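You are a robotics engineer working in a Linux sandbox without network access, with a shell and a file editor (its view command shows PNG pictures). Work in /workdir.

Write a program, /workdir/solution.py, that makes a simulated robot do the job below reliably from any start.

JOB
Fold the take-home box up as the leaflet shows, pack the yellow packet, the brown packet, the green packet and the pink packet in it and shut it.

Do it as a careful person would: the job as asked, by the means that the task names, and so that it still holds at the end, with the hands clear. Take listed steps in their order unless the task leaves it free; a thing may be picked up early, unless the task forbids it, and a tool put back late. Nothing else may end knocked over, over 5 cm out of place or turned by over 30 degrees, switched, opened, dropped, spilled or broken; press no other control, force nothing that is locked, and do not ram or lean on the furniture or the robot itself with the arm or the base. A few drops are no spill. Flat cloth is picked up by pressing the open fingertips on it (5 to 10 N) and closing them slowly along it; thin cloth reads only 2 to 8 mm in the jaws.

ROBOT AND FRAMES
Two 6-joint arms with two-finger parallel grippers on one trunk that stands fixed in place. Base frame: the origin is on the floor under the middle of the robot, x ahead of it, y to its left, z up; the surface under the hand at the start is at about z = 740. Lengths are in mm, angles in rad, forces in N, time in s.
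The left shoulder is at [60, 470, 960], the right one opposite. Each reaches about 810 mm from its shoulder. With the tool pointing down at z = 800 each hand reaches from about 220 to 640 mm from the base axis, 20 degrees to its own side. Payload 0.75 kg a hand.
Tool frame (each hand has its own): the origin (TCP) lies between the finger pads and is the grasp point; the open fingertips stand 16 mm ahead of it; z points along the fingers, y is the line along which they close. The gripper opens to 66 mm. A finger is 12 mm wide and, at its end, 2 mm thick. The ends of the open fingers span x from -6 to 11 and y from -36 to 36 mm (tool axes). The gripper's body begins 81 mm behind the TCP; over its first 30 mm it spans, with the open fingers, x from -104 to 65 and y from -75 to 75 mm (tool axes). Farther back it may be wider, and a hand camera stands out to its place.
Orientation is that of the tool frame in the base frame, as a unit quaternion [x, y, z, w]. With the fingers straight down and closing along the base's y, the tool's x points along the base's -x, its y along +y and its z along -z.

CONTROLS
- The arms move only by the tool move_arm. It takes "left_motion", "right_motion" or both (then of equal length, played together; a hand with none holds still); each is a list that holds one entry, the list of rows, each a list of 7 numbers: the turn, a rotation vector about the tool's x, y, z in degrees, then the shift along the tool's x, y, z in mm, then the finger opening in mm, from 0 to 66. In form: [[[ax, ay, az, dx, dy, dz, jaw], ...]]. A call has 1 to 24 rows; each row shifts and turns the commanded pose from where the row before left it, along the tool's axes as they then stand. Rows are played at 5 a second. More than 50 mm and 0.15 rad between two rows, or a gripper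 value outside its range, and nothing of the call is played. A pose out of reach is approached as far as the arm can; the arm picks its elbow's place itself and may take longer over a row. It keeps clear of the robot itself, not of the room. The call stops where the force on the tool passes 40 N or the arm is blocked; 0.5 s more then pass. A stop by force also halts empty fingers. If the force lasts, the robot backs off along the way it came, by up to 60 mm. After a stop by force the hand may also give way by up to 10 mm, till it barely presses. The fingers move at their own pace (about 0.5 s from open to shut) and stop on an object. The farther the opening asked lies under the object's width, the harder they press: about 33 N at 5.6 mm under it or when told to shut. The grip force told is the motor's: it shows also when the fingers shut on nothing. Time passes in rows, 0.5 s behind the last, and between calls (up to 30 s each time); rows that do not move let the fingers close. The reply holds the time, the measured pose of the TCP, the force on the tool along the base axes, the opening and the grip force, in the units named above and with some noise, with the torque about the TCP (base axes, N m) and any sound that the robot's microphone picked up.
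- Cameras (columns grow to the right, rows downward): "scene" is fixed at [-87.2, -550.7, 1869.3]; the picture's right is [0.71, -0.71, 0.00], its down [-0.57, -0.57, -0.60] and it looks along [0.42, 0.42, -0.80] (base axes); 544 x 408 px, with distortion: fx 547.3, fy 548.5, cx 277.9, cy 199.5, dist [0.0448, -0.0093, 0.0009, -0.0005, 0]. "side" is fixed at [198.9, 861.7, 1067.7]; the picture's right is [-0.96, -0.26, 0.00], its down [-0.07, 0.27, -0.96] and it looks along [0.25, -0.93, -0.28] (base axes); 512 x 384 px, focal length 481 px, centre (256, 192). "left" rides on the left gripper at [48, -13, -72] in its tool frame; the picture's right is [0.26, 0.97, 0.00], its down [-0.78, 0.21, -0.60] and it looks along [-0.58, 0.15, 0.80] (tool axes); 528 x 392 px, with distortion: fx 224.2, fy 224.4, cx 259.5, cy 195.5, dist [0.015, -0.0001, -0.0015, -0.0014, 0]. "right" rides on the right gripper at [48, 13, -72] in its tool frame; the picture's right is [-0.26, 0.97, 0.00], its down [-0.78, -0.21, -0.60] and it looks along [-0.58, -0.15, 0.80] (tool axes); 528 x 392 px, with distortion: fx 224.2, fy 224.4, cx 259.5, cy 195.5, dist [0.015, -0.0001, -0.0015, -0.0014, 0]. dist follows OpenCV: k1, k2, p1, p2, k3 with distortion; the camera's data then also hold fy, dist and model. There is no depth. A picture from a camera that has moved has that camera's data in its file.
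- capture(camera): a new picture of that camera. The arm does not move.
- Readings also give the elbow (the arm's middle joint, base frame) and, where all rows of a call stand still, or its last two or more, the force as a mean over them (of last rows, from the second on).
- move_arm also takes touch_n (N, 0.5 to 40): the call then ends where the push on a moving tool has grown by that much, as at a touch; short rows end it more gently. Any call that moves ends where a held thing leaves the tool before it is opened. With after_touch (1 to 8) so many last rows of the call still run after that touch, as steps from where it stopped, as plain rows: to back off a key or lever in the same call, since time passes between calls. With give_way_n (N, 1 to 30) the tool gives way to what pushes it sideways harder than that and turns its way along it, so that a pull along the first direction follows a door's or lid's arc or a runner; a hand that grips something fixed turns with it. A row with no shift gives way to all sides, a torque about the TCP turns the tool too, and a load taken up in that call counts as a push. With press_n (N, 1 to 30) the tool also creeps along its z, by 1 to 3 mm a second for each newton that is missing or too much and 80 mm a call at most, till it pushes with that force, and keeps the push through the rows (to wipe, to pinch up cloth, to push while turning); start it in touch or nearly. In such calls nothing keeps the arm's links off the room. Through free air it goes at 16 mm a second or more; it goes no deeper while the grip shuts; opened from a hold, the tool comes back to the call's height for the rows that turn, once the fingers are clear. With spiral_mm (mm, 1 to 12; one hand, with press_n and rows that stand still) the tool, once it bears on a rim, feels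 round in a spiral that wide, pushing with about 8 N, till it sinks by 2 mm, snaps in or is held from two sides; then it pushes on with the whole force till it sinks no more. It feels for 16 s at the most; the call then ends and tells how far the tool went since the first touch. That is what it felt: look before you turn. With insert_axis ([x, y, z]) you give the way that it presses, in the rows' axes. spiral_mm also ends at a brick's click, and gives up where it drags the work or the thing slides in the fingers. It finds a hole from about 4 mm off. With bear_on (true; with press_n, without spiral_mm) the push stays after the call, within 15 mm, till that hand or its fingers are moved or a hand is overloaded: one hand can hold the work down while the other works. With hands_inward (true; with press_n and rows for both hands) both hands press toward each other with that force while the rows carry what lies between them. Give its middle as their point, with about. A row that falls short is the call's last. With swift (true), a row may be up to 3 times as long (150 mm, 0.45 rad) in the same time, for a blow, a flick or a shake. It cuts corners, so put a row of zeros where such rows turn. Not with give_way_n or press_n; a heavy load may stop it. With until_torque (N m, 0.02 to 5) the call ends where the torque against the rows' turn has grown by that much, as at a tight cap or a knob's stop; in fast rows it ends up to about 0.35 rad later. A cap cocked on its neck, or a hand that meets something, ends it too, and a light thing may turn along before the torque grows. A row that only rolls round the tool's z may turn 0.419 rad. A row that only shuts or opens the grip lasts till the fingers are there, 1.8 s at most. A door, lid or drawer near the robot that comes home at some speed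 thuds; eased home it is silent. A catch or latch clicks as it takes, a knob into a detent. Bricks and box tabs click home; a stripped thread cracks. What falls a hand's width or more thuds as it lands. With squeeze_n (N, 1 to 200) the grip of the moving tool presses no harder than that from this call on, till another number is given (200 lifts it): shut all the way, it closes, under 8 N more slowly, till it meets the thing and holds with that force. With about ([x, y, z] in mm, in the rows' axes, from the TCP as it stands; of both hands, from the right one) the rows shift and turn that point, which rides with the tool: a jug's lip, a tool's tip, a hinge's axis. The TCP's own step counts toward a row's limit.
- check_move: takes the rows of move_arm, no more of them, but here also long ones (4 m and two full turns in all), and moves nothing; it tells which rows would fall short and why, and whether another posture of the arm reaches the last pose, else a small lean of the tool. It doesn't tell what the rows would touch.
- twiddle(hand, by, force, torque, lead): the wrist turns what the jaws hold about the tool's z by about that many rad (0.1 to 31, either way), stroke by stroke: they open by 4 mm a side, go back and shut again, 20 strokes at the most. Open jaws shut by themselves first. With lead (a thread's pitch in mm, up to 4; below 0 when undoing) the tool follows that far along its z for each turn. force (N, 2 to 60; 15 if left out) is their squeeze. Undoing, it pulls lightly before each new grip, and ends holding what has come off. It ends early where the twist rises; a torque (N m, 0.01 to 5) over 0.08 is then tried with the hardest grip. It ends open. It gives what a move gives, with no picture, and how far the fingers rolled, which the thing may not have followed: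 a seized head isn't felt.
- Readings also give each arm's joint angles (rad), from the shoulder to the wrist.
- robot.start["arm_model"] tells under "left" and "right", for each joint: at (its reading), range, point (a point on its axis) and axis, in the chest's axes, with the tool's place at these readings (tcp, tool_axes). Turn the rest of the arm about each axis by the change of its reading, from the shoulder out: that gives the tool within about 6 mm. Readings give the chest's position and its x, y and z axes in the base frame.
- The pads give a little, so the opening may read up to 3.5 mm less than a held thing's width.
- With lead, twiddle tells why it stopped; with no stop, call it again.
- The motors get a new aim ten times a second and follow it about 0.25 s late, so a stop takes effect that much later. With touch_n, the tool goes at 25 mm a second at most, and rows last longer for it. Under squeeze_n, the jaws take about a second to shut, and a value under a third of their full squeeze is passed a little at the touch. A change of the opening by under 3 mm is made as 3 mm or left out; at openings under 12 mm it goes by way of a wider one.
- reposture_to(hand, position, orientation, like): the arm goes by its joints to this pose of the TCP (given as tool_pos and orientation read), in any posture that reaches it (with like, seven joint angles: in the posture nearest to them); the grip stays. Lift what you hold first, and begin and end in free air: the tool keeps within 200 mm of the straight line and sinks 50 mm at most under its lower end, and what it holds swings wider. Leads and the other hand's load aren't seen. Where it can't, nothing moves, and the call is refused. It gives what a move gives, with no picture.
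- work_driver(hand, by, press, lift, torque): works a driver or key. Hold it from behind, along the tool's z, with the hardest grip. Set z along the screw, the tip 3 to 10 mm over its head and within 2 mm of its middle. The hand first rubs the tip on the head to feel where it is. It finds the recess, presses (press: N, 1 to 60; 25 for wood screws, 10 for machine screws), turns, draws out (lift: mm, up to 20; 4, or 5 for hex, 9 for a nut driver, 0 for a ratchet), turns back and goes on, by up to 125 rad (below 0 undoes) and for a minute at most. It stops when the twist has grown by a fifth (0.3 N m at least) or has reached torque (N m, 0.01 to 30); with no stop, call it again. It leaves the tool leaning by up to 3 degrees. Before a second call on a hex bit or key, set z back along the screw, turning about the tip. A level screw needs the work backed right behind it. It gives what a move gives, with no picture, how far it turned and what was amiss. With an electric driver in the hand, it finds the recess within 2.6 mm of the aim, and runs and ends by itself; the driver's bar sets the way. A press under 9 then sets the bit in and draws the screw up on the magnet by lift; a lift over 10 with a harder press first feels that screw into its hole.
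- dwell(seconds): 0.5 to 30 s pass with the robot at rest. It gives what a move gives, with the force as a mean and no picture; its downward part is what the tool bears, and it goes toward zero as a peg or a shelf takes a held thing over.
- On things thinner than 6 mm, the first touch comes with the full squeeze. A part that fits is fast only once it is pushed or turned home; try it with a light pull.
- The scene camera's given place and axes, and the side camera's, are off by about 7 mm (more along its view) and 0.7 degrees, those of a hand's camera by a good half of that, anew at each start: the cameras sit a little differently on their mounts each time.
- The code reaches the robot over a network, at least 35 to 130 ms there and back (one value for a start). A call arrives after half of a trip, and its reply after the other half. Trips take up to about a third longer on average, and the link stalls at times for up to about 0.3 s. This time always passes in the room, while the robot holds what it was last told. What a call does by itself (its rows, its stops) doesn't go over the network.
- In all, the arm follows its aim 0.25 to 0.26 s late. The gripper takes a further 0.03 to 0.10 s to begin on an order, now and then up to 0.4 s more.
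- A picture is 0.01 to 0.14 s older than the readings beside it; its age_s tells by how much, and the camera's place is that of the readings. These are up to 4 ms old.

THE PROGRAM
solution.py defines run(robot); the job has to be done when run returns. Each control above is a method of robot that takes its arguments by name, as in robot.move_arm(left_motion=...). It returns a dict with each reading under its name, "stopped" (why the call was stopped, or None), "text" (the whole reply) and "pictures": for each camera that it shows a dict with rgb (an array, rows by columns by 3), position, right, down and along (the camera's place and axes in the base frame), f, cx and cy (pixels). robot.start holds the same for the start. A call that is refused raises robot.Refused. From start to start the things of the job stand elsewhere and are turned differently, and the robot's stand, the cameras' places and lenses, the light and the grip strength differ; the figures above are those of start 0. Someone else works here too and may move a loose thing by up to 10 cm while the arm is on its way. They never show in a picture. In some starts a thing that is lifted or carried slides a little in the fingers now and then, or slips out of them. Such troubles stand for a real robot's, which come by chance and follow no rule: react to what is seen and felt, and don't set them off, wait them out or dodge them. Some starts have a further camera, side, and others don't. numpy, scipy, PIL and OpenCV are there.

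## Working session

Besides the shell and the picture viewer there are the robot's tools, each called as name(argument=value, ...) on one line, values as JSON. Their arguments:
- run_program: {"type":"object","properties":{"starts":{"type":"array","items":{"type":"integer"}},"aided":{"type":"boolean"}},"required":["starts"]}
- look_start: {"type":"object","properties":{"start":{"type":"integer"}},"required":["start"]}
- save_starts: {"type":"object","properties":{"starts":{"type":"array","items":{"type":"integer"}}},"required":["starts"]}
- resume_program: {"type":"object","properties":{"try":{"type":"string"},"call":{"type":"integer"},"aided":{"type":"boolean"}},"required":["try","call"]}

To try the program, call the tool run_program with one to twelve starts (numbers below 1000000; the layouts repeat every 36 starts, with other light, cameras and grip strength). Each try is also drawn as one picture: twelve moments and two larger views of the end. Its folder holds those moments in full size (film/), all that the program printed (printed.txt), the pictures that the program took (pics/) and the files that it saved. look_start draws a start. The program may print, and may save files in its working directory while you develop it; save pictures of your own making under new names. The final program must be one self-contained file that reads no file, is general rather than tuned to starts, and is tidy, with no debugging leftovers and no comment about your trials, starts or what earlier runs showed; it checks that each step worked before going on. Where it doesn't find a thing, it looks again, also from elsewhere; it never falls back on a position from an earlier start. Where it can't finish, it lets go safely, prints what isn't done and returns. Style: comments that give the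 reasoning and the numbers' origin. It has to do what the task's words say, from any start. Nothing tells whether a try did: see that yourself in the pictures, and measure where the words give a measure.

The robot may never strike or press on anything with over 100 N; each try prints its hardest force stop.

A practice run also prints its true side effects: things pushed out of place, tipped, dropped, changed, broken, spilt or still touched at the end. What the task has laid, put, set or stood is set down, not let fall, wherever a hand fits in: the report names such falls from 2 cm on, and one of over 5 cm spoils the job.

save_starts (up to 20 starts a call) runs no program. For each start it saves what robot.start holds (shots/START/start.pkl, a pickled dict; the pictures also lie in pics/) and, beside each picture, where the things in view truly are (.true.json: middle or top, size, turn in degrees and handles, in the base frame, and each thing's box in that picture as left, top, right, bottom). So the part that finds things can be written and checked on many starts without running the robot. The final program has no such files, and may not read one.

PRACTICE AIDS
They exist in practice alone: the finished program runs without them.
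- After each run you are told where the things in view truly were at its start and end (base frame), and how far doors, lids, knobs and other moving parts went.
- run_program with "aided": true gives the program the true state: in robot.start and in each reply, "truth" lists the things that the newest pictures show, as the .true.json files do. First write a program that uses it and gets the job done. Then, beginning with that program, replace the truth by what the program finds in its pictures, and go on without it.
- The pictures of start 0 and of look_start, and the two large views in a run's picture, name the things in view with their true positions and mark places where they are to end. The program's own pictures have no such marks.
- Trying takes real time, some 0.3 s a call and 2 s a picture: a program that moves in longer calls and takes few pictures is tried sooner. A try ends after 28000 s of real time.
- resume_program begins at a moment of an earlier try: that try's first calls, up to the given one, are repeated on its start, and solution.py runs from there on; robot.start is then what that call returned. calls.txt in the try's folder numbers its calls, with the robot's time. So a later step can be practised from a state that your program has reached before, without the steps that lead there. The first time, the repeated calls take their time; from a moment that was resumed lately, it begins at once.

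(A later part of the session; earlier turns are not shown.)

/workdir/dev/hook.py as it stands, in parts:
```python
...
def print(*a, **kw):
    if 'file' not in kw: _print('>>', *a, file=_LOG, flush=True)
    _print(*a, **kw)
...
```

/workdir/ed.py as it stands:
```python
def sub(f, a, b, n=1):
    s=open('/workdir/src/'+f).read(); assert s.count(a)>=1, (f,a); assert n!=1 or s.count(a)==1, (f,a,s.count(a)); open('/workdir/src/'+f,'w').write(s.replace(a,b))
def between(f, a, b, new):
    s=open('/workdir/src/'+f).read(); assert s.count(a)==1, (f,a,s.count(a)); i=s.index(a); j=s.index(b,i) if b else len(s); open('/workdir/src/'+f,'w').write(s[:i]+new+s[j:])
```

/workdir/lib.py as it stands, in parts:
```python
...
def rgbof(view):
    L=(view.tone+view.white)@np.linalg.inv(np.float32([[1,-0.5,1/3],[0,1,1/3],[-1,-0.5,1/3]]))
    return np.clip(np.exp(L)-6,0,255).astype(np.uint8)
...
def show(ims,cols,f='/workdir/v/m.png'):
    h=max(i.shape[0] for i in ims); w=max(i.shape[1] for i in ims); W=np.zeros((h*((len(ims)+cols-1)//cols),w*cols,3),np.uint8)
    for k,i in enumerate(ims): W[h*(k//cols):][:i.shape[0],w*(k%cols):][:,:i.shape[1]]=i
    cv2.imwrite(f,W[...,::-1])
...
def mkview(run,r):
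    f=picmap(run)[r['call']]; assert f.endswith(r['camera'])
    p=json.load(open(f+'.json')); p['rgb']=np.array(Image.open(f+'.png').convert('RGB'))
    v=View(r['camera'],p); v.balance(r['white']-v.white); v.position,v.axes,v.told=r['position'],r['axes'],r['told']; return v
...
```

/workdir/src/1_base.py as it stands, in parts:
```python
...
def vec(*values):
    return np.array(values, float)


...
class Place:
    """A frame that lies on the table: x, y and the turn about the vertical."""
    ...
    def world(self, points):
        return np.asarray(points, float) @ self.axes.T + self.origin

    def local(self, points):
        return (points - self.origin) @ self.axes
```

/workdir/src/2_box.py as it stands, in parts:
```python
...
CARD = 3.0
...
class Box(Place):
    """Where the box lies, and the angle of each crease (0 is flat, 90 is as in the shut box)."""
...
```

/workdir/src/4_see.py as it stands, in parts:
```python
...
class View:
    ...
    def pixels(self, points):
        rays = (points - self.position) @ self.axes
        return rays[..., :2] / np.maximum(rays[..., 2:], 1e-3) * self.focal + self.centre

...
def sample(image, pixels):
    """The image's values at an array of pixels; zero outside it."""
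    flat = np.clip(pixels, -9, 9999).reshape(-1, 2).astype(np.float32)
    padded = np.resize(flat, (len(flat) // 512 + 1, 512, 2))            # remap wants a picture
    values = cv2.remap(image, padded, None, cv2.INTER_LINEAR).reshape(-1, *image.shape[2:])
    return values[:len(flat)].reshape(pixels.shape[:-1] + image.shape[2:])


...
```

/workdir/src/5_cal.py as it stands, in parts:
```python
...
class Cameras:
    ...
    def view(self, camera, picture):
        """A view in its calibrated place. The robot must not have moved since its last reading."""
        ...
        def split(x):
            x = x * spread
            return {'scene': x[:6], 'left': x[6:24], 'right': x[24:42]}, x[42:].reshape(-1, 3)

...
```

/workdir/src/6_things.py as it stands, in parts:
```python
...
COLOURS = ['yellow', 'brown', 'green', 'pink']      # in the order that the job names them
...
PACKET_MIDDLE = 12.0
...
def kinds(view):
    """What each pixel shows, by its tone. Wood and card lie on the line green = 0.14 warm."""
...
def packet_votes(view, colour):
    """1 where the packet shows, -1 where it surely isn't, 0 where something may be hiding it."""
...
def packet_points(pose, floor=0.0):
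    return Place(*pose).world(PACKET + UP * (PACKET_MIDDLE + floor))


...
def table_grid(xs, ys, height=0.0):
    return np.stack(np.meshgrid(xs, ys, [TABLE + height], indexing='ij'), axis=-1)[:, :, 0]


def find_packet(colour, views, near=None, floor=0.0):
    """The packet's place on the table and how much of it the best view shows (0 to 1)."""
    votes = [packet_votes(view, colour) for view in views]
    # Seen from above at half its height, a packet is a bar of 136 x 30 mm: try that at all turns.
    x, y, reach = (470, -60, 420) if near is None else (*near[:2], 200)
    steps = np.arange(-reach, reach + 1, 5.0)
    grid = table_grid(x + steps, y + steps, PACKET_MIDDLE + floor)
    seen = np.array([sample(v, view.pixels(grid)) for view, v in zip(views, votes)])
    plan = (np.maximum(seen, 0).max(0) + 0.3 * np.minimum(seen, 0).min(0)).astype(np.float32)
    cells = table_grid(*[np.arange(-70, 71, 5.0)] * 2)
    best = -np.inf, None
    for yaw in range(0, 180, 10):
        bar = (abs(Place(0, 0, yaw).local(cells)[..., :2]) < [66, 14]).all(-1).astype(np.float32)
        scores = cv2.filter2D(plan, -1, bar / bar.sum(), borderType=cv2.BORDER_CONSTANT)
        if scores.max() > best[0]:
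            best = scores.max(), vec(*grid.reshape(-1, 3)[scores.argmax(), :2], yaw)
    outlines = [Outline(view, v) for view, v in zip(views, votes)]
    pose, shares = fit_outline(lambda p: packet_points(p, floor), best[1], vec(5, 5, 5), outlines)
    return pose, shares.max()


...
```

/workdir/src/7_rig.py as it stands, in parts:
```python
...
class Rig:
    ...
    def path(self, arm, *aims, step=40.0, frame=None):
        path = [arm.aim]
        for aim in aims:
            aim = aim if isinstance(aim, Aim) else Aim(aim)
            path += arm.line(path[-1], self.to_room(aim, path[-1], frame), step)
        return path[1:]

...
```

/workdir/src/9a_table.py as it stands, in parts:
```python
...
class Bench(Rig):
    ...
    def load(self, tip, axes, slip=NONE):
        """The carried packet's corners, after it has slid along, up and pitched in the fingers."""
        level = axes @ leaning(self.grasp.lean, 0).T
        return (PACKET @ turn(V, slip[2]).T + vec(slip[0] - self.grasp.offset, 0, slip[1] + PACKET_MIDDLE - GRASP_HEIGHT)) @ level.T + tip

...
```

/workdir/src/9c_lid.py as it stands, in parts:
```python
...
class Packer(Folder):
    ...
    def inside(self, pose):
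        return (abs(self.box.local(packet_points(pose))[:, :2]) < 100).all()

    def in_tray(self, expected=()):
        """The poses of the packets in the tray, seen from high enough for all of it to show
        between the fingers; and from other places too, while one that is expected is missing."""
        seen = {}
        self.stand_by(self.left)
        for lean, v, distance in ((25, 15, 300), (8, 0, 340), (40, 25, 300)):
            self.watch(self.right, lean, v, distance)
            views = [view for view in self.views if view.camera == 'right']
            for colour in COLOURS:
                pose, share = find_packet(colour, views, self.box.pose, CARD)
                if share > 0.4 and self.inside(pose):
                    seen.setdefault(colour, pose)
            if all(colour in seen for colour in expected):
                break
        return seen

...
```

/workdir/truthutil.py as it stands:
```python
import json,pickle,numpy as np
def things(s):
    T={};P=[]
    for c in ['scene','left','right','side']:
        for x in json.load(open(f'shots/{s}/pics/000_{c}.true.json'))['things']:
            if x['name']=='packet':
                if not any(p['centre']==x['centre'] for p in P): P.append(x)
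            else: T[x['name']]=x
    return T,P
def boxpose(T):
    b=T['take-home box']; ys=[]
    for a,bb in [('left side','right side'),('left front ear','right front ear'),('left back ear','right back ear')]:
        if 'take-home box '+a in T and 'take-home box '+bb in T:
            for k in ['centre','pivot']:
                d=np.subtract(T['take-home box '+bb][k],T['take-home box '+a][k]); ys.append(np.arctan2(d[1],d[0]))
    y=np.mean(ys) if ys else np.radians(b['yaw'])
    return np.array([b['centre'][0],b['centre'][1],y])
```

```bash
cd /workdir; cat > t28.py <<'E'
from lib import *
ims=[]
for a in sys.argv[1:]:
    run,n=a.split(':'); d=pickle.load(open(f'runs/{run}/pk_{n}_brown.pkl','rb'))
    v=mkview(run,d['views'][0]); im=rgbof(v).copy(); k=kinds(v); m=im.copy()
    for c,col in zip(COLOURS,[(255,255,0),(0,0,255),(0,255,0),(255,0,255)]): m[k[c]]=col
    cv2.polylines(im,[cv2.convexHull(np.int32(v.pixels(packet_points(d['got'][0],CARD))))],True,(255,0,0),1)
    ims+=[im[::-1,::-1],m[::-1,::-1]]
    for p in (d['got'][0],vec(*d['truth']['centre'][:2],d['truth']['yaw'])):
        px=v.pixels(Place(*p).world([(x,y,22) for x in range(-40,41,5) for y in (-8,0,8)])); t=np.array([sample(v.tone[...,i].copy(),px) for i in range(3)]); print(a,np.median(t,1),'red',np.median(.14*t[0]-t[1]).round(2))
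show(ims,2)
E
python3 t28.py 067_start17:534 067_start17:604; python3 lg.py 067_start3 | sed -n '/pack the yellow/,/pack the green/p' | cut -c1-130;  python3 lg.py 067_start2 80 86 | cut -c1-180
```

```text
067_start17:534 [ 0.31 -0.11 -1.23] red 0.16
067_start17:534 [ 0.08 -0.3  -0.09] red 0.32
067_start17:604 [ 0.31 -0.11 -1.26] red 0.15
067_start17:604 [ 0.04 -0.26 -0.06] red 0.26
STEP call 425 t660 pack the yellow packet 
  LOOK 438 q=0.74 [386.8 -80.4 -0.6] err[4.8 3.6 0.7] fw=93(89) wt=94(84)*
  SLIP 441 [4.34 -1.87 0.32] [0.66] Grasp(lean=10, skew=0, tilt=0, offset=0)
STEP call 443 t684 look into the tray 
  LOOK 448 q=0.63 [387.8 -80.8 -0.5] err[3.8 3.2 0.7] wt=93(84)*
STEP call 448 t691 pack the brown packet 
  LOOK 461 q=0.78 [387.9 -80.6 -0.6] err[3.9 3.4 0.7] fbe=80(86) wt=92(84)*
  SLIP 464 [6.80 -4.38 -1.04] [0.62] Grasp(lean=10, skew=0, tilt=0, offset=0)
STEP call 466 t717 look into the tray 
  LOOK 471 q=0.65 [387.8 -81.8 -0.5] err[3.8 2.2 0.7] wt=92(84)*
STEP call 471 t723 pack the green packet 
80 t112 hold:1105 L[1 224 19]d[1 -1 2]F[-1 1 2]w0   
81 t113 hold:1106 L[-1 225 5]d[-2 -1 0]F[4 -2 14]w0   
82 t116 hold:1104 R[-1 -103 97]d[-3 1 1]F[-3 -3 1]w0   
83 t117 hold:1105 R[0 -104 19]d[-2 0 1]F[-2 -2 2]w0   
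84 t119 hold:1106 R[3 -104 5]d[1 1 -1]F[5 4 14]w0   
     !! 85 stopped in row 11 (left hand): the force on the tool passed its limit at 40 N (the readings are from after the stop); t
85 t122 drag:1605 L[-4 256 5]d[-5 25 0]F[0 -3 3]w0 R[11 -79 9]d[12 30 3]F[-3 -2 2]w0 T[419 38 2]  
>> Trouble when trying to slide the blank into reach: stopped in row 11 (left hand): the force on the tool passed its limit at 40 N (the readings are from after the stop); the comm
86 t123 withdraw:2250  T[418 39 2]  
```

View /workdir/v/m.png

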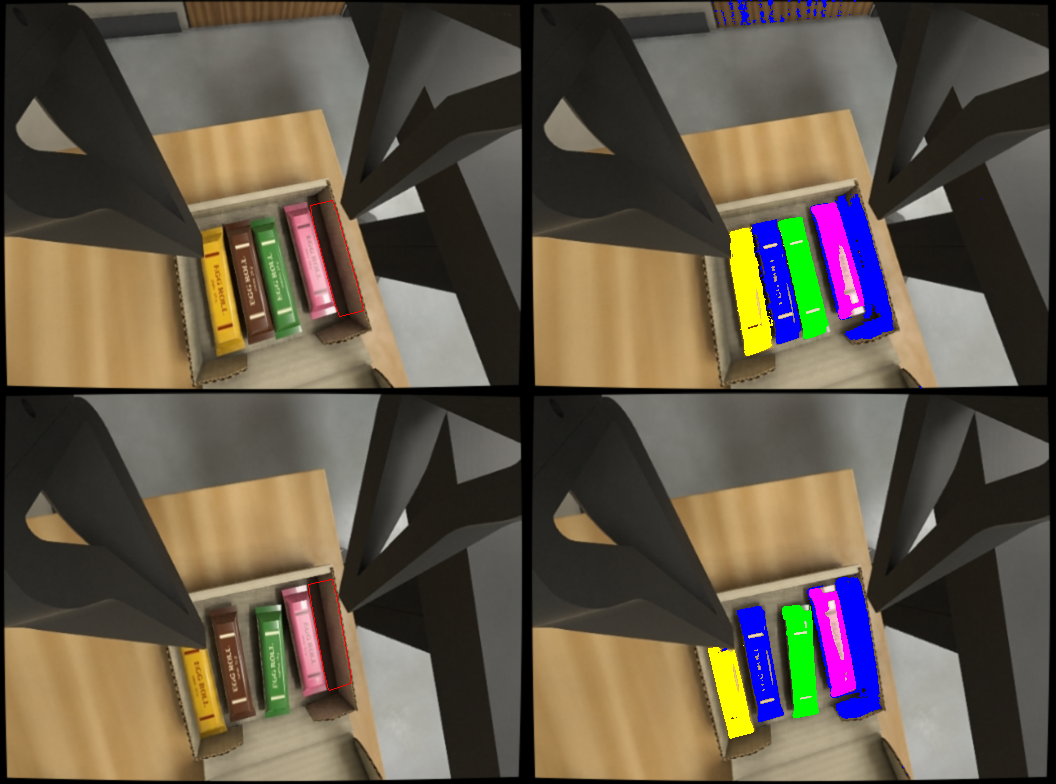

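```bash
cd /workdir; python3 - <<'E'
from ed import sub, between
between('6_things.py','def find_packet(','    cells = table_grid','''def find_packet(colour, views, near=None, tray=None):
    """The packet's place on the table, or in a tray, and how much of it the best view shows."""
    votes, floor = [packet_votes(view, colour) for view in views], CARD if tray else 0.0
    # Seen from above at half its height, a packet is a bar of 136 x 30 mm: try that at all turns.
    x, y, reach = (470, -60, 420) if near is None else (*near[:2], 200)
    steps = np.arange(-reach, reach + 1, 5.0)
    grid = table_grid(x + steps, y + steps, PACKET_MIDDLE + floor)
    seen = np.array([sample(v, view.pixels(grid)) for view, v in zip(views, votes)])
    plan = (np.maximum(seen, 0).max(0) + 0.3 * np.minimum(seen, 0).min(0)).astype(np.float32)
    if tray:        # its walls take on colour from the packets: next to pink they look brown
        plan[(abs(tray.local(grid)[..., :2]) > 84).any(-1)] = -0.3
''')
sub('9c_lid.py',"find_packet(colour, views, self.box.pose, CARD)","find_packet(colour, views, self.box.pose, self.box)")
sub('9c_lid.py',"[:, :2]) < 100).all()","[:, :2]) < [97, 100]).all()")
E
python3 - <<'E'
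import sys; sys.path.insert(0,'/workdir')
from lib import *
for f in sorted(glob.glob('runs/067*/pk_*.pkl')):
    d=pickle.load(open(f,'rb'))
    if len(d['a'])==2 and ('brown' in f) and int(f.split('pk_')[1][:3])>500:
        run=f.split('/')[1]; v=[mkview(run,r) for r in d['views']]; b=Box(*d['a'][0]); p,s=find_packet('brown',v,b.pose,b); q=b.local(vec(*p[:2],0))[0]; q0=b.local(vec(*d['got'][0][:2],0))[0]
        print(run[9:],f.split('pk_')[1][:3],'%.0f->%.0f %.2f'%(q0,q,s),end='; ')
E
python3 lg.py 067_start2 | sed -n '/slide the blank/,/calibrate/p' | cut -c1-140;  python3 lg.py 067_start2 | sed -n '/fold the front wall/,/slide the tray/p' | cut -c1-140; ls runs/067_start2/film | head -3
```

```text
11 506 18->18 0.88; 11 529 -86->19 0.86; 11 533 -84->19 0.85; 11 568 -188->-203 -0.00; 16 502 19->19 0.89; 16 537 -196->-221 -0.01; 17 513 22->22 0.90; 17 534 -87->23 0.89; 17 538 -85->22 0.91; 17 542 -87->23 0.88; 17 567 -86->35 0.90; 17 571 -86->35 0.89; 17 575 -88->35 0.88; 17 596 -85->36 0.89; 17 600 -86->35 0.89; 17 604 -87->36 0.87; 17 627 -86->20 0.90; 17 631 -85->20 0.91; 17 635 -87->21 0.89; 17 658 -87->18 0.89; 17 662 -86->18 0.88; 17 666 -88->19 0.86; 17 689 -86->21 0.90; 17 693 -86->20 0.90; 17 697 -87->21 0.88; 18 527 -202->-201 0.00; 19 501 18->18 0.88; 19 536 -164->-209 0.02; 2 518 106->-209 -0.01; 2 540 20->20 0.84; 2 563 19->19 0.85; 2 588 -85->22 0.85; 2 592 22->22 0.87; 2 627 -203->-206 -0.00; 3 516 -85->23 0.88; 3 520 -84->23 0.88; 3 524 -87->22 0.86; 3 549 -85->38 0.79; 3 553 -84->38 0.73; 3 557 -87->38 0.77; 3 581 -85->37 0.86; 3 585 -84->37 0.88; 3 620 -171->-203 0.00; 9 503 -85->24 0.86; 9 530 20->20 0.87; 9 565 2->-205 -0.00; STEP call 59 t86 slide the blank into reach 
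  LOOK 65 q=0.83 [468.4 195.0 8.2] err[3.4 -6.0 -0.4] 
  LOOK 74 q=0.87 [430.5 82.3 5.8] err[1.5 -6.7 -0.5] 
STEP call 74 t106 slide the blank into reach 
  LOOK 78 q=0.86 [430.5 82.4 5.8] err[1.5 -6.6 -0.5] 
     !! 85 stopped in row 11 (left hand): the force on the tool passed its limit at 40 N (the readings are from after the stop); t
>> Trouble when trying to slide the blank into reach: stopped in row 11 (left hand): the force on the tool passed its limit at 40 N (the rea
  LOOK 95 q=0.87 [419.7 33.5 1.5] err[1.7 -6.5 -0.5] 
STEP call 95 t131 slide the blank into reach 
  LOOK 99 q=0.86 [419.9 33.1 1.5] err[1.9 -6.9 -0.6] 
  LOOK 114 q=0.86 [412.3 4.5 0.6] err[1.3 -6.5 -0.3] 
STEP call 114 t154 calibrate the arms 
STEP call 274 t424 fold the front wall 
  LOOK 281 q=0.77 [376.6 0.3 0.8] err[2.6 -4.7 -0.5] 
  LOOK 294 q=0.79 [376.7 2.9 1.2] err[2.7 -4.1 -0.4] 
STEP call 294 t450 fold the front wall 
  LOOK 307 q=0.78 [376.5 4.3 1.5] err[2.5 -4.7 -0.7] fw=7(0)* wt=-2(11)*
STEP call 307 t472 fold the front wall 
  LOOK 319 q=0.77 [377.4 5.0 2.1] err[2.4 -5.0 -0.1] wt=5(11) iw=5(0)
STEP call 319 t492 fold the front wall 
  LOOK 332 q=0.79 [377.2 6.1 2.3] err[2.2 -4.9 -0.5] fw=3 wt=3(12)*
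STEP call 332 t514 fold the front wall 
  LOOK 339 q=0.79 [377.4 7.2 2.5] err[2.4 -3.8 -0.4] fw=32 wt=13(26)* iw=13(1)*
STEP call 339 t528 fold the front wall 
     !! 357 None ['heard: click, click']
  LOOK 366 q=0.75 [376.7 6.7 2.2] err[2.7 -3.3 -0.3] fs=92 fw=89 wt=95(80)* iw=95(99)
STEP call 366 t571 slide the tray into reach 
00_0s.png
01_93s.png
02_155s.png
```

```bash
cd /workdir && cat b.sh && wc -l src/* && ls | head -80
```

```text
#!/bin/bash
# dev build: sh b.sh "OVERRIDE=True,STOP='pack'"     clean build: sh b.sh clean
cd /workdir
if [ "$1" = clean ]; then cat src/*.py > solution.py; else { cat src/*.py; echo; echo "CFGTEXT = '''CFG.update(dict($1))''' "; cat dev/hook.py; } > solution.py; fi
python3 -m py_compile solution.py && echo built
    96 src/1_base.py
   132 src/2_box.py
   176 src/3_arm.py
   302 src/4_see.py
   121 src/5_cal.py
   156 src/6_things.py
   167 src/7_rig.py
   169 src/8_plan.py
   302 src/9a_table.py
   331 src/9b_fold.py
   331 src/9c_lid.py
  2283 total
__pycache__
b.sh
dev
drag.pkl
ed.py
lg.py
lib.py
mont.py
pics
runs
shots
sm.sh
solution.py
src
start0
t1.py
t10.py
t11.py
t12.py
t13.py
t14.py
t15.py
t16.py
t17.py
t18.py
t19.py
t2.py
t20.py
t21.py
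t22.py
t23.py
t24.py
t25.py
t26.py
t27.py
t28.py
t3.py
t4.py
t5.py
t6.py
t7.py
t8.py
t9.py
truthutil.py
v
```

```bash
cd /workdir && cat dev/hook.py && cat sm.sh && cat src/9c_lid.py
```

```text
# ================================================================== DEV HOOK (never shipped)
import pickle, glob, time, os, traceback
from scipy.spatial import cKDTree
np.set_printoptions(suppress=True, linewidth=220, precision=1)
exec(open('/workdir/dev/geo.py').read())
CFG = dict(OVERRIDE=False, STOP=None, RUN=None, MOVES=True)
exec(CFGTEXT)
TRUE = {'left side':'near side','right side':'far side','left front ear':'near front ear','right front ear':'far front ear','left back ear':'near back ear','right back ear':'far back ear','front wall':'front wall','wall top':'wall top','inner wall':'inner wall','back wall':'back wall','lid':'lid','left lid wing':'near wing','right lid wing':'far wing','lid flap':'flap'}
def short(n): return ''.join(w[0] for w in n.split()) + ('g' if 'wing' in n else 'l' if n == 'flap' else '')
_LOG = open('log.txt', 'w')
def log(*a): print(*a, file=_LOG, flush=True)
def fmt(v, d=0): return '[' + ' '.join(f'{x:.{d}f}' for x in np.ravel(v)) + ']'
class Spy:
    def __init__(s, robot):
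        s.r = robot; s.n = 0; s.start = robot.start; s.Refused = robot.Refused; s.t = robot.start.get('clock', 0)
        s.parts = {}; s.fresh = {}; s.packets = []; s.job = None; s.last = None; s.tbox = None
    def take(s, r):
        s.t = r.get('clock', s.t); s.last = r
        for x in r.get('truth') or []:
            n = x['name'].replace('take-home box', '').strip()
            if n in TRUE: s.parts[TRUE[n]] = x; s.fresh[TRUE[n]] = s.n
            if n == '': s.tbox = x
            if n == 'packet':
                s.packets = [p for p in s.packets if p[0] >= s.n - 3 and norm(np.subtract(p[1]['centre'], x['centre'])) > 6] + [(s.n, x)]
        m = [l[:200] for l in r.get('text', '').split('\n') if any(w in l for w in ('sound', 'click', 'thud', 'heard', 'reach', 'stopped in')) and not l.startswith('clock')]
        if m or r.get('stopped'): log('     !!', s.n, r.get('stopped'), m[:2])
        return r
    def truebox(s, age=3):
        if not s.tbox: return None
        P = {k: v for k, v in s.parts.items() if s.fresh[k] >= s.n - age}
        ys = [heading(np.subtract(P['far ' + k]['pivot'], P['near ' + k]['pivot'])) for k in ('side', 'wing') if 'far ' + k in P and 'near ' + k in P]
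        b = Box(*s.tbox['centre'][:2], np.mean(ys) if ys else s.tbox['yaw'])
        for k, v in s.parts.items(): b[k] = v['now']
        if 'lid' in P and 'back wall' not in P:
            x = b.local(np.array(P['lid']['pivot'])); b['back wall'] = heading([x[1] - 86.5, x[2] - 1.5]); P['back wall'] = 0
        b.fresh = list(P); b.tilt = s.tbox['tilt']
        return b
    def line(s, age=0):
        b = s.truebox(age)
        if b is None: return ''
        return 'T%s%s ' % (fmt(b.pose), '/%d' % b.tilt if b.tilt else '') + ' '.join(f'{short(k)}={b[k]:.0f}' for k in NAMES if k in b.fresh and abs(b[k]) >= 1)
    def __getattr__(s, name):
        f = getattr(s.r, name)
        def call(**kw):
            s.n += 1
            r = s.take(f(**kw))
            if name == 'capture': r['pictures'][kw['camera']]['call'] = s.n
            return r
        return call
def held(job):
    P = [p[1] for p in SPY.packets if p[0] == SPY.n]
    if not getattr(job, 'carrying', None) or not P: return ''
    tip, axes = job.right.pose(); t = min(P, key=lambda p: norm(p['centre'] - tip))
    h = Place(0, 0, heading(axes[:, 1]) - 90).axes
    return 'P%s/%d/%d' % (fmt(h.T @ (t['centre'] - tip)), t['tilt'], wrap(t['yaw'] - heading(axes[:, 1]) - 90, 180))
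_note = Rig.note
def note(self, reply):
    _note(self, reply)
    if CFG['MOVES'] and self.box is not None:
        import sys
        f = sys._getframe(1); names = []
        while f and len(names) < 1:
            if f.f_code.co_name not in ('play', 'go', 'fly', 'wait', 'rise', 'note', 'play_', 'send', 'grip', 'slide', 'lead', '<lambda>'): names.append(f'{f.f_code.co_name}:{f.f_lineno}')
            f = f.f_back
        s = self.robot
        log(f'   {s.n:3d} {s.t:4.0f} {names[0]:20s}', *[f"{a.name[0].upper()}{fmt(self.tip(a))}d{fmt(self.box.axes.T @ (a.pose()[0] - a.aim.tip))}F{fmt(self.box.axes.T @ reply[a.name + '_force'])}w{a.width:.0f}" for a in (self.left, self.right) if self.tip(a)[2] < 200], s.line(), held(self))
Rig.note = note
FREE = []
_learn = Arm.learn
def learn(self):
    FREE.append(dict(n=SPY.n, t=SPY.t, arm=self.name, wanted=self.wanted.copy(), joints=self.joints.copy(), sense=self.sense.copy(), lag=self.lag.copy(), friction=self.friction(self.wanted), command=self.command, tip=self.aim.tip, push=self.aim.push, err=self.pose()[0] - self.aim.tip))
    pickle.dump(FREE, open('free.pkl', 'wb'))
    _learn(self)
Arm.learn = learn
_play = Rig.play
def play_(self, paths, **kw):
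    g = (99,)
    for i in range(max(len(p) for p in paths.values())):
        H = [handpts(a, *(paths[a][min(i, len(paths[a]) - 1)][:3] if a in paths else (*a.pose(), a.width))) for a in (self.left, self.right)] if i % 2 == 0 else None
        if H and np.linalg.norm(H[0]['rail'][0] - H[1]['rail'][0]) < 300: g = min(g, gap(*H) + (i,))
    if g[0] < 10: log('     GAP', self.robot.n + 1, g)
    for a, p in paths.items():
        miss = a.solve(p[-1], a.posture(p[-1])[0])[1]
        if miss > 2: log('     MISS', self.robot.n + 1, a.name, round(miss), fmt(p[-1].tip))
    return _play(self, paths, **kw)
Rig.play = play_
_cview = Cameras.view
def cview(self, camera, picture):
    v = _cview(self, camera, picture); v.call = picture.get('call', 0); return v
Cameras.view = cview
def vrec(v): return dict(camera=v.camera, call=v.call, position=v.position, axes=v.axes, white=v.white, told=v.told)
_look = Rig.look
def look_(self, *a, **kw):
    s = self.robot; prior, doubts = copy.deepcopy(self.box), dict(self.doubts); t0 = time.process_time(); err = None
    try: out = _look(self, *a, **kw)
    except Trouble as e: err = e
    b = s.truebox()
    msg = ' '.join(f'{short(k)}={self.box[k]:.0f}' + (('' if abs(self.box[k] - b[k]) < 2.5 else f'({b[k]:.0f})' + ('*' if abs(self.box[k] - b[k]) > 7 else '')) if b and k in b.fresh else '?' * bool(b)) for k in NAMES if abs(self.box[k]) >= 1 or b and abs(b[k]) >= 2)
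    log(f'  LOOK {s.n} q={getattr(self, "quality", 0):.2f} cpu{time.process_time() - t0:.1f}', fmt(self.box.pose, 1), 'err' + fmt(self.box.pose - b.pose, 1) if b else '', msg, err or '')
    pickle.dump(dict(prior=(prior.pose, prior.angles), doubts=doubts, views=[vrec(v) for v in self.views], got=(self.box.pose, self.box.angles), truth=b and (b.pose, b.angles, b.fresh),
                     hands=[(a.pose(), a.width) for a in (self.left, self.right)], packed=list(getattr(self, 'packed', [])), packets=dict(getattr(self, 'packets', {}))), open(f'look_{s.n:03d}.pkl', 'wb'))
    if CFG['OVERRIDE'] and b:
        if err or norm((self.box.pose - b.pose)[:2]) > 12: self.box.pose = b.pose
        for k in b.fresh: self.box[k] = b[k] if abs(b[k]) > 1 else 0
        self.doubts = {}
    elif err: raise err
    else: return out
Rig.look = look_
def plain(x):
    if isinstance(x, (Arm, Cameras, Box, View)): return {'__c': type(x).__name__, **{k: plain(v) for k, v in x.__dict__.items() if k not in ('tone', 'clear', 'arms')}}
    if isinstance(x, tuple) and hasattr(x, '_fields'): return {'__t': type(x).__name__, 'v': [plain(v) for v in x]}
    if type(x) in (list, tuple): return type(x)(plain(v) for v in x)
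    if type(x) is dict: return {k: plain(v) for k, v in x.items()}
    return x
def unplain(x):
    if type(x) is dict and '__c' in x:
        o = object.__new__(globals()[x['__c']]); o.__dict__.update({k: unplain(v) for k, v in x.items() if k != '__c'}); return o
    if type(x) is dict and '__t' in x: return globals()[x['__t']](*[unplain(v) for v in x['v']])
    if type(x) in (list, tuple): return type(x)(unplain(v) for v in x)
    if type(x) is dict: return {k: unplain(v) for k, v in x.items()}
    return x
def save(job):
    s = job.robot
    pickle.dump(dict(job=plain({k: v for k, v in job.__dict__.items() if k not in ('robot', 'views')}), spy={k: v for k, v in s.__dict__.items() if k not in ('r', 'start', 'Refused', 'job', 'last')}, start0=s.start0), open(f'job_{s.n:03d}.pkl', 'wb'))
_next = Job.next_step
def next_(self):
    step = _next(self); s = self.robot
    log(f'STEP call {s.n} t{s.t:.0f}', step and step[0], '|', s.line(3))
    s.steps.append(step and step[0])
    save(self)
    if step and CFG['STOP'] and any(w in step[0] for w in CFG['STOP'].split('|')) and len(s.steps) > s.first: raise SystemExit
    if step and 'look into' not in step[0] and sum(x == step[0] for x in s.steps[s.first - 1:]) > CFG.get('MAX', 5): print('too many'); raise SystemExit
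    return step
Job.next_step = next_
_survey = Bench.survey
def survey_(self):
    _survey(self); s = self.robot; b = s.truebox(9)
    log('  SURVEY', fmt(self.box.pose, 1), b and fmt(self.box.pose - b.pose, 1), 'table', fmt(self.table), 'leaflet', fmt(self.leaflet), {k: fmt(v) for k, v in self.packets.items()}, 'sightings', len(self.cameras.sightings))
Bench.survey = survey_
_fp = find_packet
def find_packet(colour, views, *a, **kw):
    r = _fp(colour, views, *a, **kw); P = [p[1] for p in SPY.packets]
    t = min(P, key=lambda p: norm(np.subtract(p['centre'][:2], r[0][:2]))) if P else None
    pickle.dump(dict(views=[vrec(v) for v in views], a=a, kw=kw, got=r, truth=t), open(f'pk_{SPY.n:03d}_{colour}.pkl', 'wb'))
    log('  PACKET', SPY.n, colour, fmt(r[0]), '%.2f' % r[1], t and 'err%s z%.0f tilt%d' % (fmt([*(r[0][:2] - t['centre'][:2]), wrap(r[0][2] - t['yaw'], 180)]), t['centre'][2] - TABLE, t['tilt']))
    return r
_sd = Bench.let_go
def sd(self):
    log('  SLIP', SPY.n, *[fmt(x, 2) for x in getattr(self, 'slip', ())], self.grasp); _sd(self)
Bench.let_go = sd
_print = print
def print(*a, **kw):
    if 'file' not in kw: _print('>>', *a, file=_LOG, flush=True)
    _print(*a, **kw)
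_Job, _run = Job, run
def run(robot):
    global SPY, Job
    SPY = s = Spy(robot); s.steps = []; s.first = 1
    if CFG['RUN']:
        files = sorted(glob.glob(f"/workdir/runs/{CFG['RUN']}/job_{CFG['CALL']:03d}.pkl"))
        d = pickle.load(open(files[0], 'rb')); s.__dict__.update(d['spy']); s.start = d['start0']; s.first = len(s.steps); s.steps.pop()
        job = _Job(s); job.__dict__.update(unplain(d['job'])); job.cameras.arms = {'left': job.left, 'right': job.right}
        job.tries.clear()
        Job = lambda robot: job
        if CFG.get('PRE'): globals()['job'] = job
    else: s.start0 = {k: v for k, v in robot.start.items() if k not in ('pictures', 'truth')}
    try:
        if CFG.get('PRE'): exec(open('/workdir/dev/' + CFG['PRE'] + '.py').read(), globals())
        _run(s)
    except SystemExit: print('STOPPED by hook')
    except Exception: print(traceback.format_exc())
    print(f'calls {s.n} t{s.t:.0f} steps {len(s.steps)} last: {s.steps[-1]} |', s.line(10**6))
#!/bin/bash
# summary of a batch: notes, stops, odd looks, repeated steps
for d in runs/$1_start*; do echo "== $d: $(grep '^>> calls' $d/log.txt | cut -c4-170)"; grep '^STEP' $d/log.txt | sed 's/^STEP call [0-9]* t[0-9]* //; s/ |.*//' | sort | uniq -c | awk '{n=$1; $1=""; lim=1; if ($0 ~ /side up|wing up|flap up|raise the lid|box into/) lim=2; if ($0 ~ /front wall/) lim=4; if ($0 ~ /look into/) lim=5; if ($0 ~ /blank into/) lim=3; if (n>lim) printf "   x%d%s;", n, $0} END {print ""}'; grep -E '^>> |!!|MISS' $d/log.txt | grep -vE "^>> calls|click|The box is folded" | cut -c1-150 | sed 's/the commanded.*//; s/(the readings.*//' | head -${2:-8}; done


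# ----------------------------------------------------------------------- the lid and the packing

BACK = PANELS['back wall'].crease
WALL, LID = PANELS['back wall'].length, PANELS['lid'].length
RIM = WALL + CARD                     # the height of the shut box
PACKING_U = (57, 19, -19, -57)        # four 30 mm packets side by side, with room for the fingertips


def lid_front(swing):
    """With back wall and lid swung by this much in all (the wall goes first): the middle of the
    lid's front crease, the way along the lid to it, and the way that it moves."""
    along, ahead = arc(V, UP, swing)
    return BACK + arc(V, UP, min(swing, 90))[0] * WALL + along * LID, along, ahead


def behind_lid(swing, lap=35):
    """The left hand's shut fingers behind the lid, reaching `lap` mm past its front crease."""
    (front, _, ahead), axes = lid_front(swing), leaning(42, 90)
    along, normal = arc(V, UP, max(62, swing))
    tip = front - ahead * MID - along * lap - normal * TIP_HALF * abs(axes[:, 0] @ normal)
    return Aim(tip, axes, 0, ahead * (1.4 if swing < 90 else 2))


def astride(gape, flap, lean, force=0.0):
    """The right hand over the lid's front crease, one finger on the lid and one on the flap."""
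    front, _, down = lid_front(180 - gape)
    along, inward = arc(V, UP, 180 - gape + flap)
    low, closing = front + along * 22 - inward * MID, arc(V, UP, lean)[0]
    jaw = (front - down * MID - low) @ down / (closing @ down)
    return Aim(low + closing * jaw / 2, across(lean), jaw, inward * force + down * 1.5)


class Packer(Folder):
    def __init__(self, robot):
        super().__init__(robot)
        self.counted = False        # whether the tray has been looked into since a packet was moved
        self.shut = False           # None after an attempt, until it has been looked at

    def swing(self):
        return self.box['back wall'] + self.box['lid']

    def raise_lid(self):
        """Lift lid and back wall by the flap until a finger fits behind, then push them upright."""
        left, right = self.left, self.right
        self.rise(left, 110)
        if self.hold(right, 0, 0, leaning(35, -90), 14):
            self.watch(left, 30, 240, 240)
        swing, flap = self.swing(), self.box['flap']
        self.expect('back wall', 19 if swing < 12 else 40, 0, 70)
        self.expect('lid', 1 if swing < 12 else 5, -8, 30)
        self.expect('flap', flap, 30, 100)
        if swing < 12:
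            def at(angle):
                along, ahead = arc(V, UP, angle)
                lean = min(angle + flap - 88, 8)    # more would be out of the wrist's reach
                return Aim(BACK + along * (WALL + LID) + arc(V, UP, 90 + lean)[0] * 20, across(lean),
                           push=ahead * 1.3 * (angle > swing))

            start = at(swing)
            self.fly({left: start._replace(tip=start.tip - start.axes[:, 2] * 60, jaw=44)})
            self.go(left, start, step=20, learn=True)
            self.grip(left, 0)
            self.go(left, *[at(angle) for angle in np.linspace(swing, 62, 12)[1:]])
            self.wait(1.5)
            self.go(left, *[at(angle) for angle in (51, 40, 30)], still=0)
            self.grip(left, 40)
            self.go(left, at(30).tip - at(30).axes[:, 2] * 45, still=0)
        else:
            self.get_behind_lid(swing)
            self.go(left, *[behind_lid(angle) for angle in np.arange(swing + 2, 111, 6)], behind_lid(110))
            self.wait(2)
            self.go(left, *[behind_lid(angle)._replace(push=NONE) for angle in (95, 80, 70, 60, 50, 42)], still=0)
            self.go(left, behind_lid(42).tip + V * 60, behind_lid(42).tip + V * 75 + UP * 110, still=0)
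        self.watch(left, 35, 220, 340)

    def get_behind_lid(self, swing):
        aim = behind_lid(swing)._replace(push=NONE)
        self.fly({self.left: aim._replace(tip=vec(0, aim.tip[1] + 75, max(aim.tip[2] + 70, self.tip(self.left)[2] - 40)))})
        self.go(self.left, aim.tip + V * 55 + UP * 5, aim.tip + V * 10 - UP * 6, step=30, learn=True)

    def slot(self, colour):
        return vec(*self.box.world(vec(PACKING_U[COLOURS.index(colour)], 5, 0))[:2], self.box.pose[2] + 90)

    def pack(self, colour):
        """Lay a packet in its slot."""
        self.counted = False
        self.stand_by(self.left)
        if colour not in self.packets:
            self.seek_packet(colour)
        slot = self.slot(colour)

        def choose(pose):
            obstacles = self.obstacles(colour)
            for grasp, take in ways_to_take(self.right, pose, obstacles, plain=True):
                put = way_to_put(self.right, grasp, take, slot, obstacles, CARD)
                if put:
                    return grasp, take, put
            return None

        put = self.pick(colour, choose)
        if not put:         # too far off or too awkward to go straight in
            self.park([colour], [rectangle(self.box, -125, 125, -115, 300)], lambda pose: True)
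            return
        inside = Aim(self.box.local(put.tip), self.box.axes.T @ put.axes)
        for _ in range(3):  # the box may be moved while the packet is on its way
            self.bring(put)
            self.look()
            put, before = self.to_room(inside, put), put
            if norm(put.tip - before.tip) + 60 * norm(put.axes - before.axes) < 10:
                break
        self.set_down(put)

    def inside(self, pose):
        return (abs(self.box.local(packet_points(pose))[:, :2]) < [97, 100]).all()

    def in_tray(self, expected=()):
        """The poses of the packets in the tray, seen from high enough for all of it to show
        between the fingers; and from other places too, while one that is expected is missing."""
        seen = {}
        self.stand_by(self.left)
        for lean, v, distance in ((25, 15, 300), (8, 0, 340), (40, 25, 300)):
            self.watch(self.right, lean, v, distance)
            views = [view for view in self.views if view.camera == 'right']
            for colour in COLOURS:
                pose, share = find_packet(colour, views, self.box.pose, self.box)
                if share > 0.4 and self.inside(pose):
                    seen.setdefault(colour, pose)
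            if all(colour in seen for colour in expected):
                break
        return seen

    def count_packed(self):
        """A packet that has fallen across the slots of later ones has to be laid anew."""
        seen = self.in_tray([c for c in COLOURS if c not in self.packets or self.inside(self.packets[c])])
        wanted = [self.slot(colour) for colour in COLOURS if colour not in seen]
        self.packed = [colour for colour, pose in seen.items()
                       if not wanted or Plan([packet_points(pose)]).room(wanted, 45).min() > -12]
        self.packets = {colour: pose for colour, pose in {**self.packets, **seen}.items()
                        if colour not in self.packed}
        self.counted = True

    def shut_lid(self):
        """The left hand swings the lid over; the right one tucks the flap in behind the front
        wall and presses the lid home. One hand always keeps the light box from sliding away."""
        left, right = self.left, self.right
        swing, flap = self.swing(), self.box['flap']
        grip = vec(91.5, -40, 35)
        self.shut = None
        self.rise(right, 95)
        self.fly({right: Aim(grip + UP * 60, leaning(42, -90), 24)})
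        self.go(right, grip, step=20, learn=True)
        self.grip(right, 0)
        self.go(right, Aim(grip, push=-UP * 10))
        right.holding = True
        self.expect('back wall', 88, 30, 100)
        self.expect('lid', 67, 0, 100)
        self.get_behind_lid(swing)
        # Towards the end the fingers slide back on the lid, to leave its front to the other hand.
        self.go(left, *[behind_lid(angle, np.interp(angle, [120, 125, 144], [35, 48, 78]))
                        for angle in np.r_[np.arange(swing + 8, 121, 10), 125, 131, 138, 144] if angle > swing])
        right.holding = False
        self.go(right, Aim(grip, jaw=14))
        self.go(right, grip + vec(0, -20, 22), grip + vec(0, -90, 45), still=0)
        self.go(left, behind_lid(150, 84), behind_lid(155, 88))
        self.watch(right, 45, -60, 230)
        if self.box['lid'] < 50:
            raise Trouble("the lid didn't fold over")
        flap = self.box['flap']
        start = astride(24, flap, 12)
        self.fly({right: start._replace(tip=start.tip - start.axes[:, 2] * 50 - V * 20, push=NONE)})
        self.go(right, start.tip - start.axes[:, 2] * 15, learn=True)
        self.go(right, start, astride(20, flap, 15), step=8)
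        # The left fingertips go down behind the back wall as a stop.
        self.go(left, self.box.local(left.aim.tip) + vec(0, 20, 25), Aim(vec(0, 110, 80), leaning(14, 90), 40), still=0)
        self.go(left, vec(0, 99, 12), step=20, learn=True)
        self.go(left, vec(0, 95, 1), Aim(vec(0, 95, 0), push=-UP * 20), step=5)
        left.holding = True
        self.expect('back wall', 88, 30, 100)
        self.expect('lid', 92, 0, 105)
        self.play({right: self.path(right, *[astride(20 - 3 * t, flap + (100 - flap) * t, 15 + 18 * t, 7.5 * t)
                                            for t in np.arange(1, 7) / 6]),
                   left: self.braced(left, -V * 6, 6)}, still=2)
        for gape in (15, 13, 11, 9):
            self.go(right, astride(gape, 100, 35, 7.5))
        # The flap would spring out again if the lid rose at all. So the hand rolls off the flap
        # about the finger that is on the lid, and that finger presses the lid home.
        end = astride(9, 100, 35)
        v, z = (end.tip + finger(end.axes, V, end.jaw))[1:]

        def on_lid(height, lean, force):
            return Aim(vec(0, v, height) - finger(across(lean), V, end.jaw), across(lean), end.jaw, -UP * force)

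        self.play({right: self.path(right, *[on_lid(z - (35 - lean) / 6, lean, 2) for lean in (30, 25, 19, 13, 7, 1)]),
                   left: self.braced(left, NONE, 3)}, still=0)
        self.go(right, on_lid(RIM, -10, 2), on_lid(RIM - 5, -10, 7), step=6)     # till the flap is on the base
        self.wait(3)        # for the creases to set
        self.rise(right, 100)

    def inspect_lid(self):
        """A shut lid's edges lie on the tray's, which show in any case. So it is the packets
        that tell whether it is open."""
        self.expect('back wall', 88, 80, 95)
        self.expect('lid', 92, 65, 100)
        if len(self.in_tray()) > 1:
            self.expect('back wall', 53, 30, 75)
            self.expect('lid', 50, 0, 70)
            self.expect('flap', 50, 15, 80)
            self.stand_by(self.right)
            self.watch(self.left, 35, 220, 340, 'lid')
        self.shut = self.swing() > 175


# ------------------------------------------------------------------------------------- the job

class Job(Packer):
    def __init__(self, robot):
        super().__init__(robot)
        self.tries = Counter()
        self.finely_calibrated = False

    def lies_at(self, goal, edge, slack=1):
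        """Whether the box is near enough to a place, with a flap that reaches to `edge` fit to prise."""
        catch = edge and -14 < self.table[0] - (self.box.pose[0] - edge) < 5
        return (abs(self.box.pose - goal) < vec(9, 14, 5) * slack).all() and not catch

    def next_step(self):
        """The first thing that the latest look shows to be undone: its name and how to do it."""
        box = self.box
        if self.table is None:
            return 'find the things', self.survey
        if not self.locked:
            first = box['near side'] < 45
            goal = self.fitting(SIDE_PLACE, 135) if first else TRAY_PLACE
            fetched = [halfway(box.pose, goal)] * bool(box.pose[1] > FETCH_BEYOND)
            shapes = work_space(box.pose, *fetched, goal, TRAY_PLACE)

            # Once the folding has begun, only a real upset is set right.
            def in_the_way(pose):
                return Plan(shapes).room(pose)[0] < -15 * self.finely_calibrated

            movers = sorted((c for c in self.packets if in_the_way(self.packets[c])), key=lambda c: self.packets[c][1])
            if movers:
                return f'move the {movers[0]} packet aside', lambda: self.park(movers, shapes, in_the_way)
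            begun = box['near side' if first else 'far side'] > 10
            if not self.lies_at(goal, 135 * (first and not begun), 1 + begun):
                return f'slide the {"blank" if first else "box"} into reach', lambda: self.drag(goal)
            if not self.finely_calibrated:
                return 'calibrate the arms', self.get_set
            if box['front wall'] < 5:
                for name in ('near side', 'far side'):
                    if not FLAPS[name].low <= box[name] <= FLAPS[name].high and box[name.replace('side', 'back ear')] < 60:
                        return f'fold the {name} up', lambda: self.raise_flap(name)
                for name in ('far back ear', 'near back ear', 'far front ear', 'near front ear'):
                    if box[name] < 76:
                        return f'fold the {name} in', lambda: self.fold_ear(name)
            return 'fold the front wall', self.fold_front
        if self.swing() < 5:
            for name in ('far wing', 'near wing', 'flap'):
                if not FLAPS[name].low <= box[name] <= FLAPS[name].high:
                    goal = self.fitting(LID_PLACE, 121)
                    if not self.lies_at(goal, 121 * (box['near wing'] < 10)):
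                        return 'slide the tray into reach', lambda: self.shift(goal)
                    return f'fold the {name} up', lambda: self.raise_flap(name)
        if self.swing() < 32:
            return 'raise the lid', self.raise_lid
        if self.shut is False and not self.lies_at(LID_PLACE, 0, 3):
            return 'slide the tray back into reach', lambda: self.shift(LID_PLACE)
        if not self.counted:
            return 'look into the tray', self.count_packed
        for colour in COLOURS:
            if colour not in self.packed:
                return f'pack the {colour} packet', lambda: self.pack(colour)
        if self.shut is None:
            return 'see whether the lid is shut', self.inspect_lid
        if not self.shut:
            return 'shut the lid', self.shut_lid
        return None

    def get_set(self):
        self.fine_calibration()
        self.finely_calibrated = True

    def withdraw(self):
        """Let go of everything, putting a packet back first, and take the hands out of the way."""
        for _ in range(3):
            try:
                if self.carrying and self.right.width > 22:
                    self.bring(self.taken)
                    self.set_down(self.taken)
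                self.carrying = None
                # A hand that pins the box goes last, so that the other one doesn't drag it along.
                worker, holder = sorted((self.left, self.right), key=lambda arm: arm.holding)
                if holder.holding:
                    self.play({holder: [holder.aim._replace(push=-UP * 10)]})
                for arm in (worker, holder):
                    arm.holding = False
                    slack = arm.aim._replace(push=NONE, jaw=max(arm.jaw, arm.width + 10 * (arm.width > 1)))
                    self.play({arm: [slack]}, still=2, squeeze_n=200)
                    if arm.aim.tip[2] < TABLE + 200:
                        self.play({arm: arm.line(slack, slack._replace(tip=slack.tip - slack.axes[:, 2] * 50), 25)})
                        self.rise(arm, 110)
                self.stand_by(self.left, self.right)
                return
            except Trouble as trouble:
                print('While withdrawing:', trouble)

    def work(self):
        while step := self.next_step():
            name, action = step
            self.tries[name] += 1
            if self.tries[name] > 8 + 12 * (action == self.count_packed):
                raise GiveUp(f'could not {name}')
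            try:
                action()
            except Trouble as trouble:
                print(f'Trouble when trying to {name}: {trouble}')
                self.withdraw()
                if self.table:
                    self.look()


def run(robot):
    job = Job(robot)
    try:
        job.work()
        print('The box is folded, packed and shut.')
    except (GiveUp, Trouble, robot.Refused) as reason:
        print(f'Not done: {reason}.')
    job.withdraw()
```

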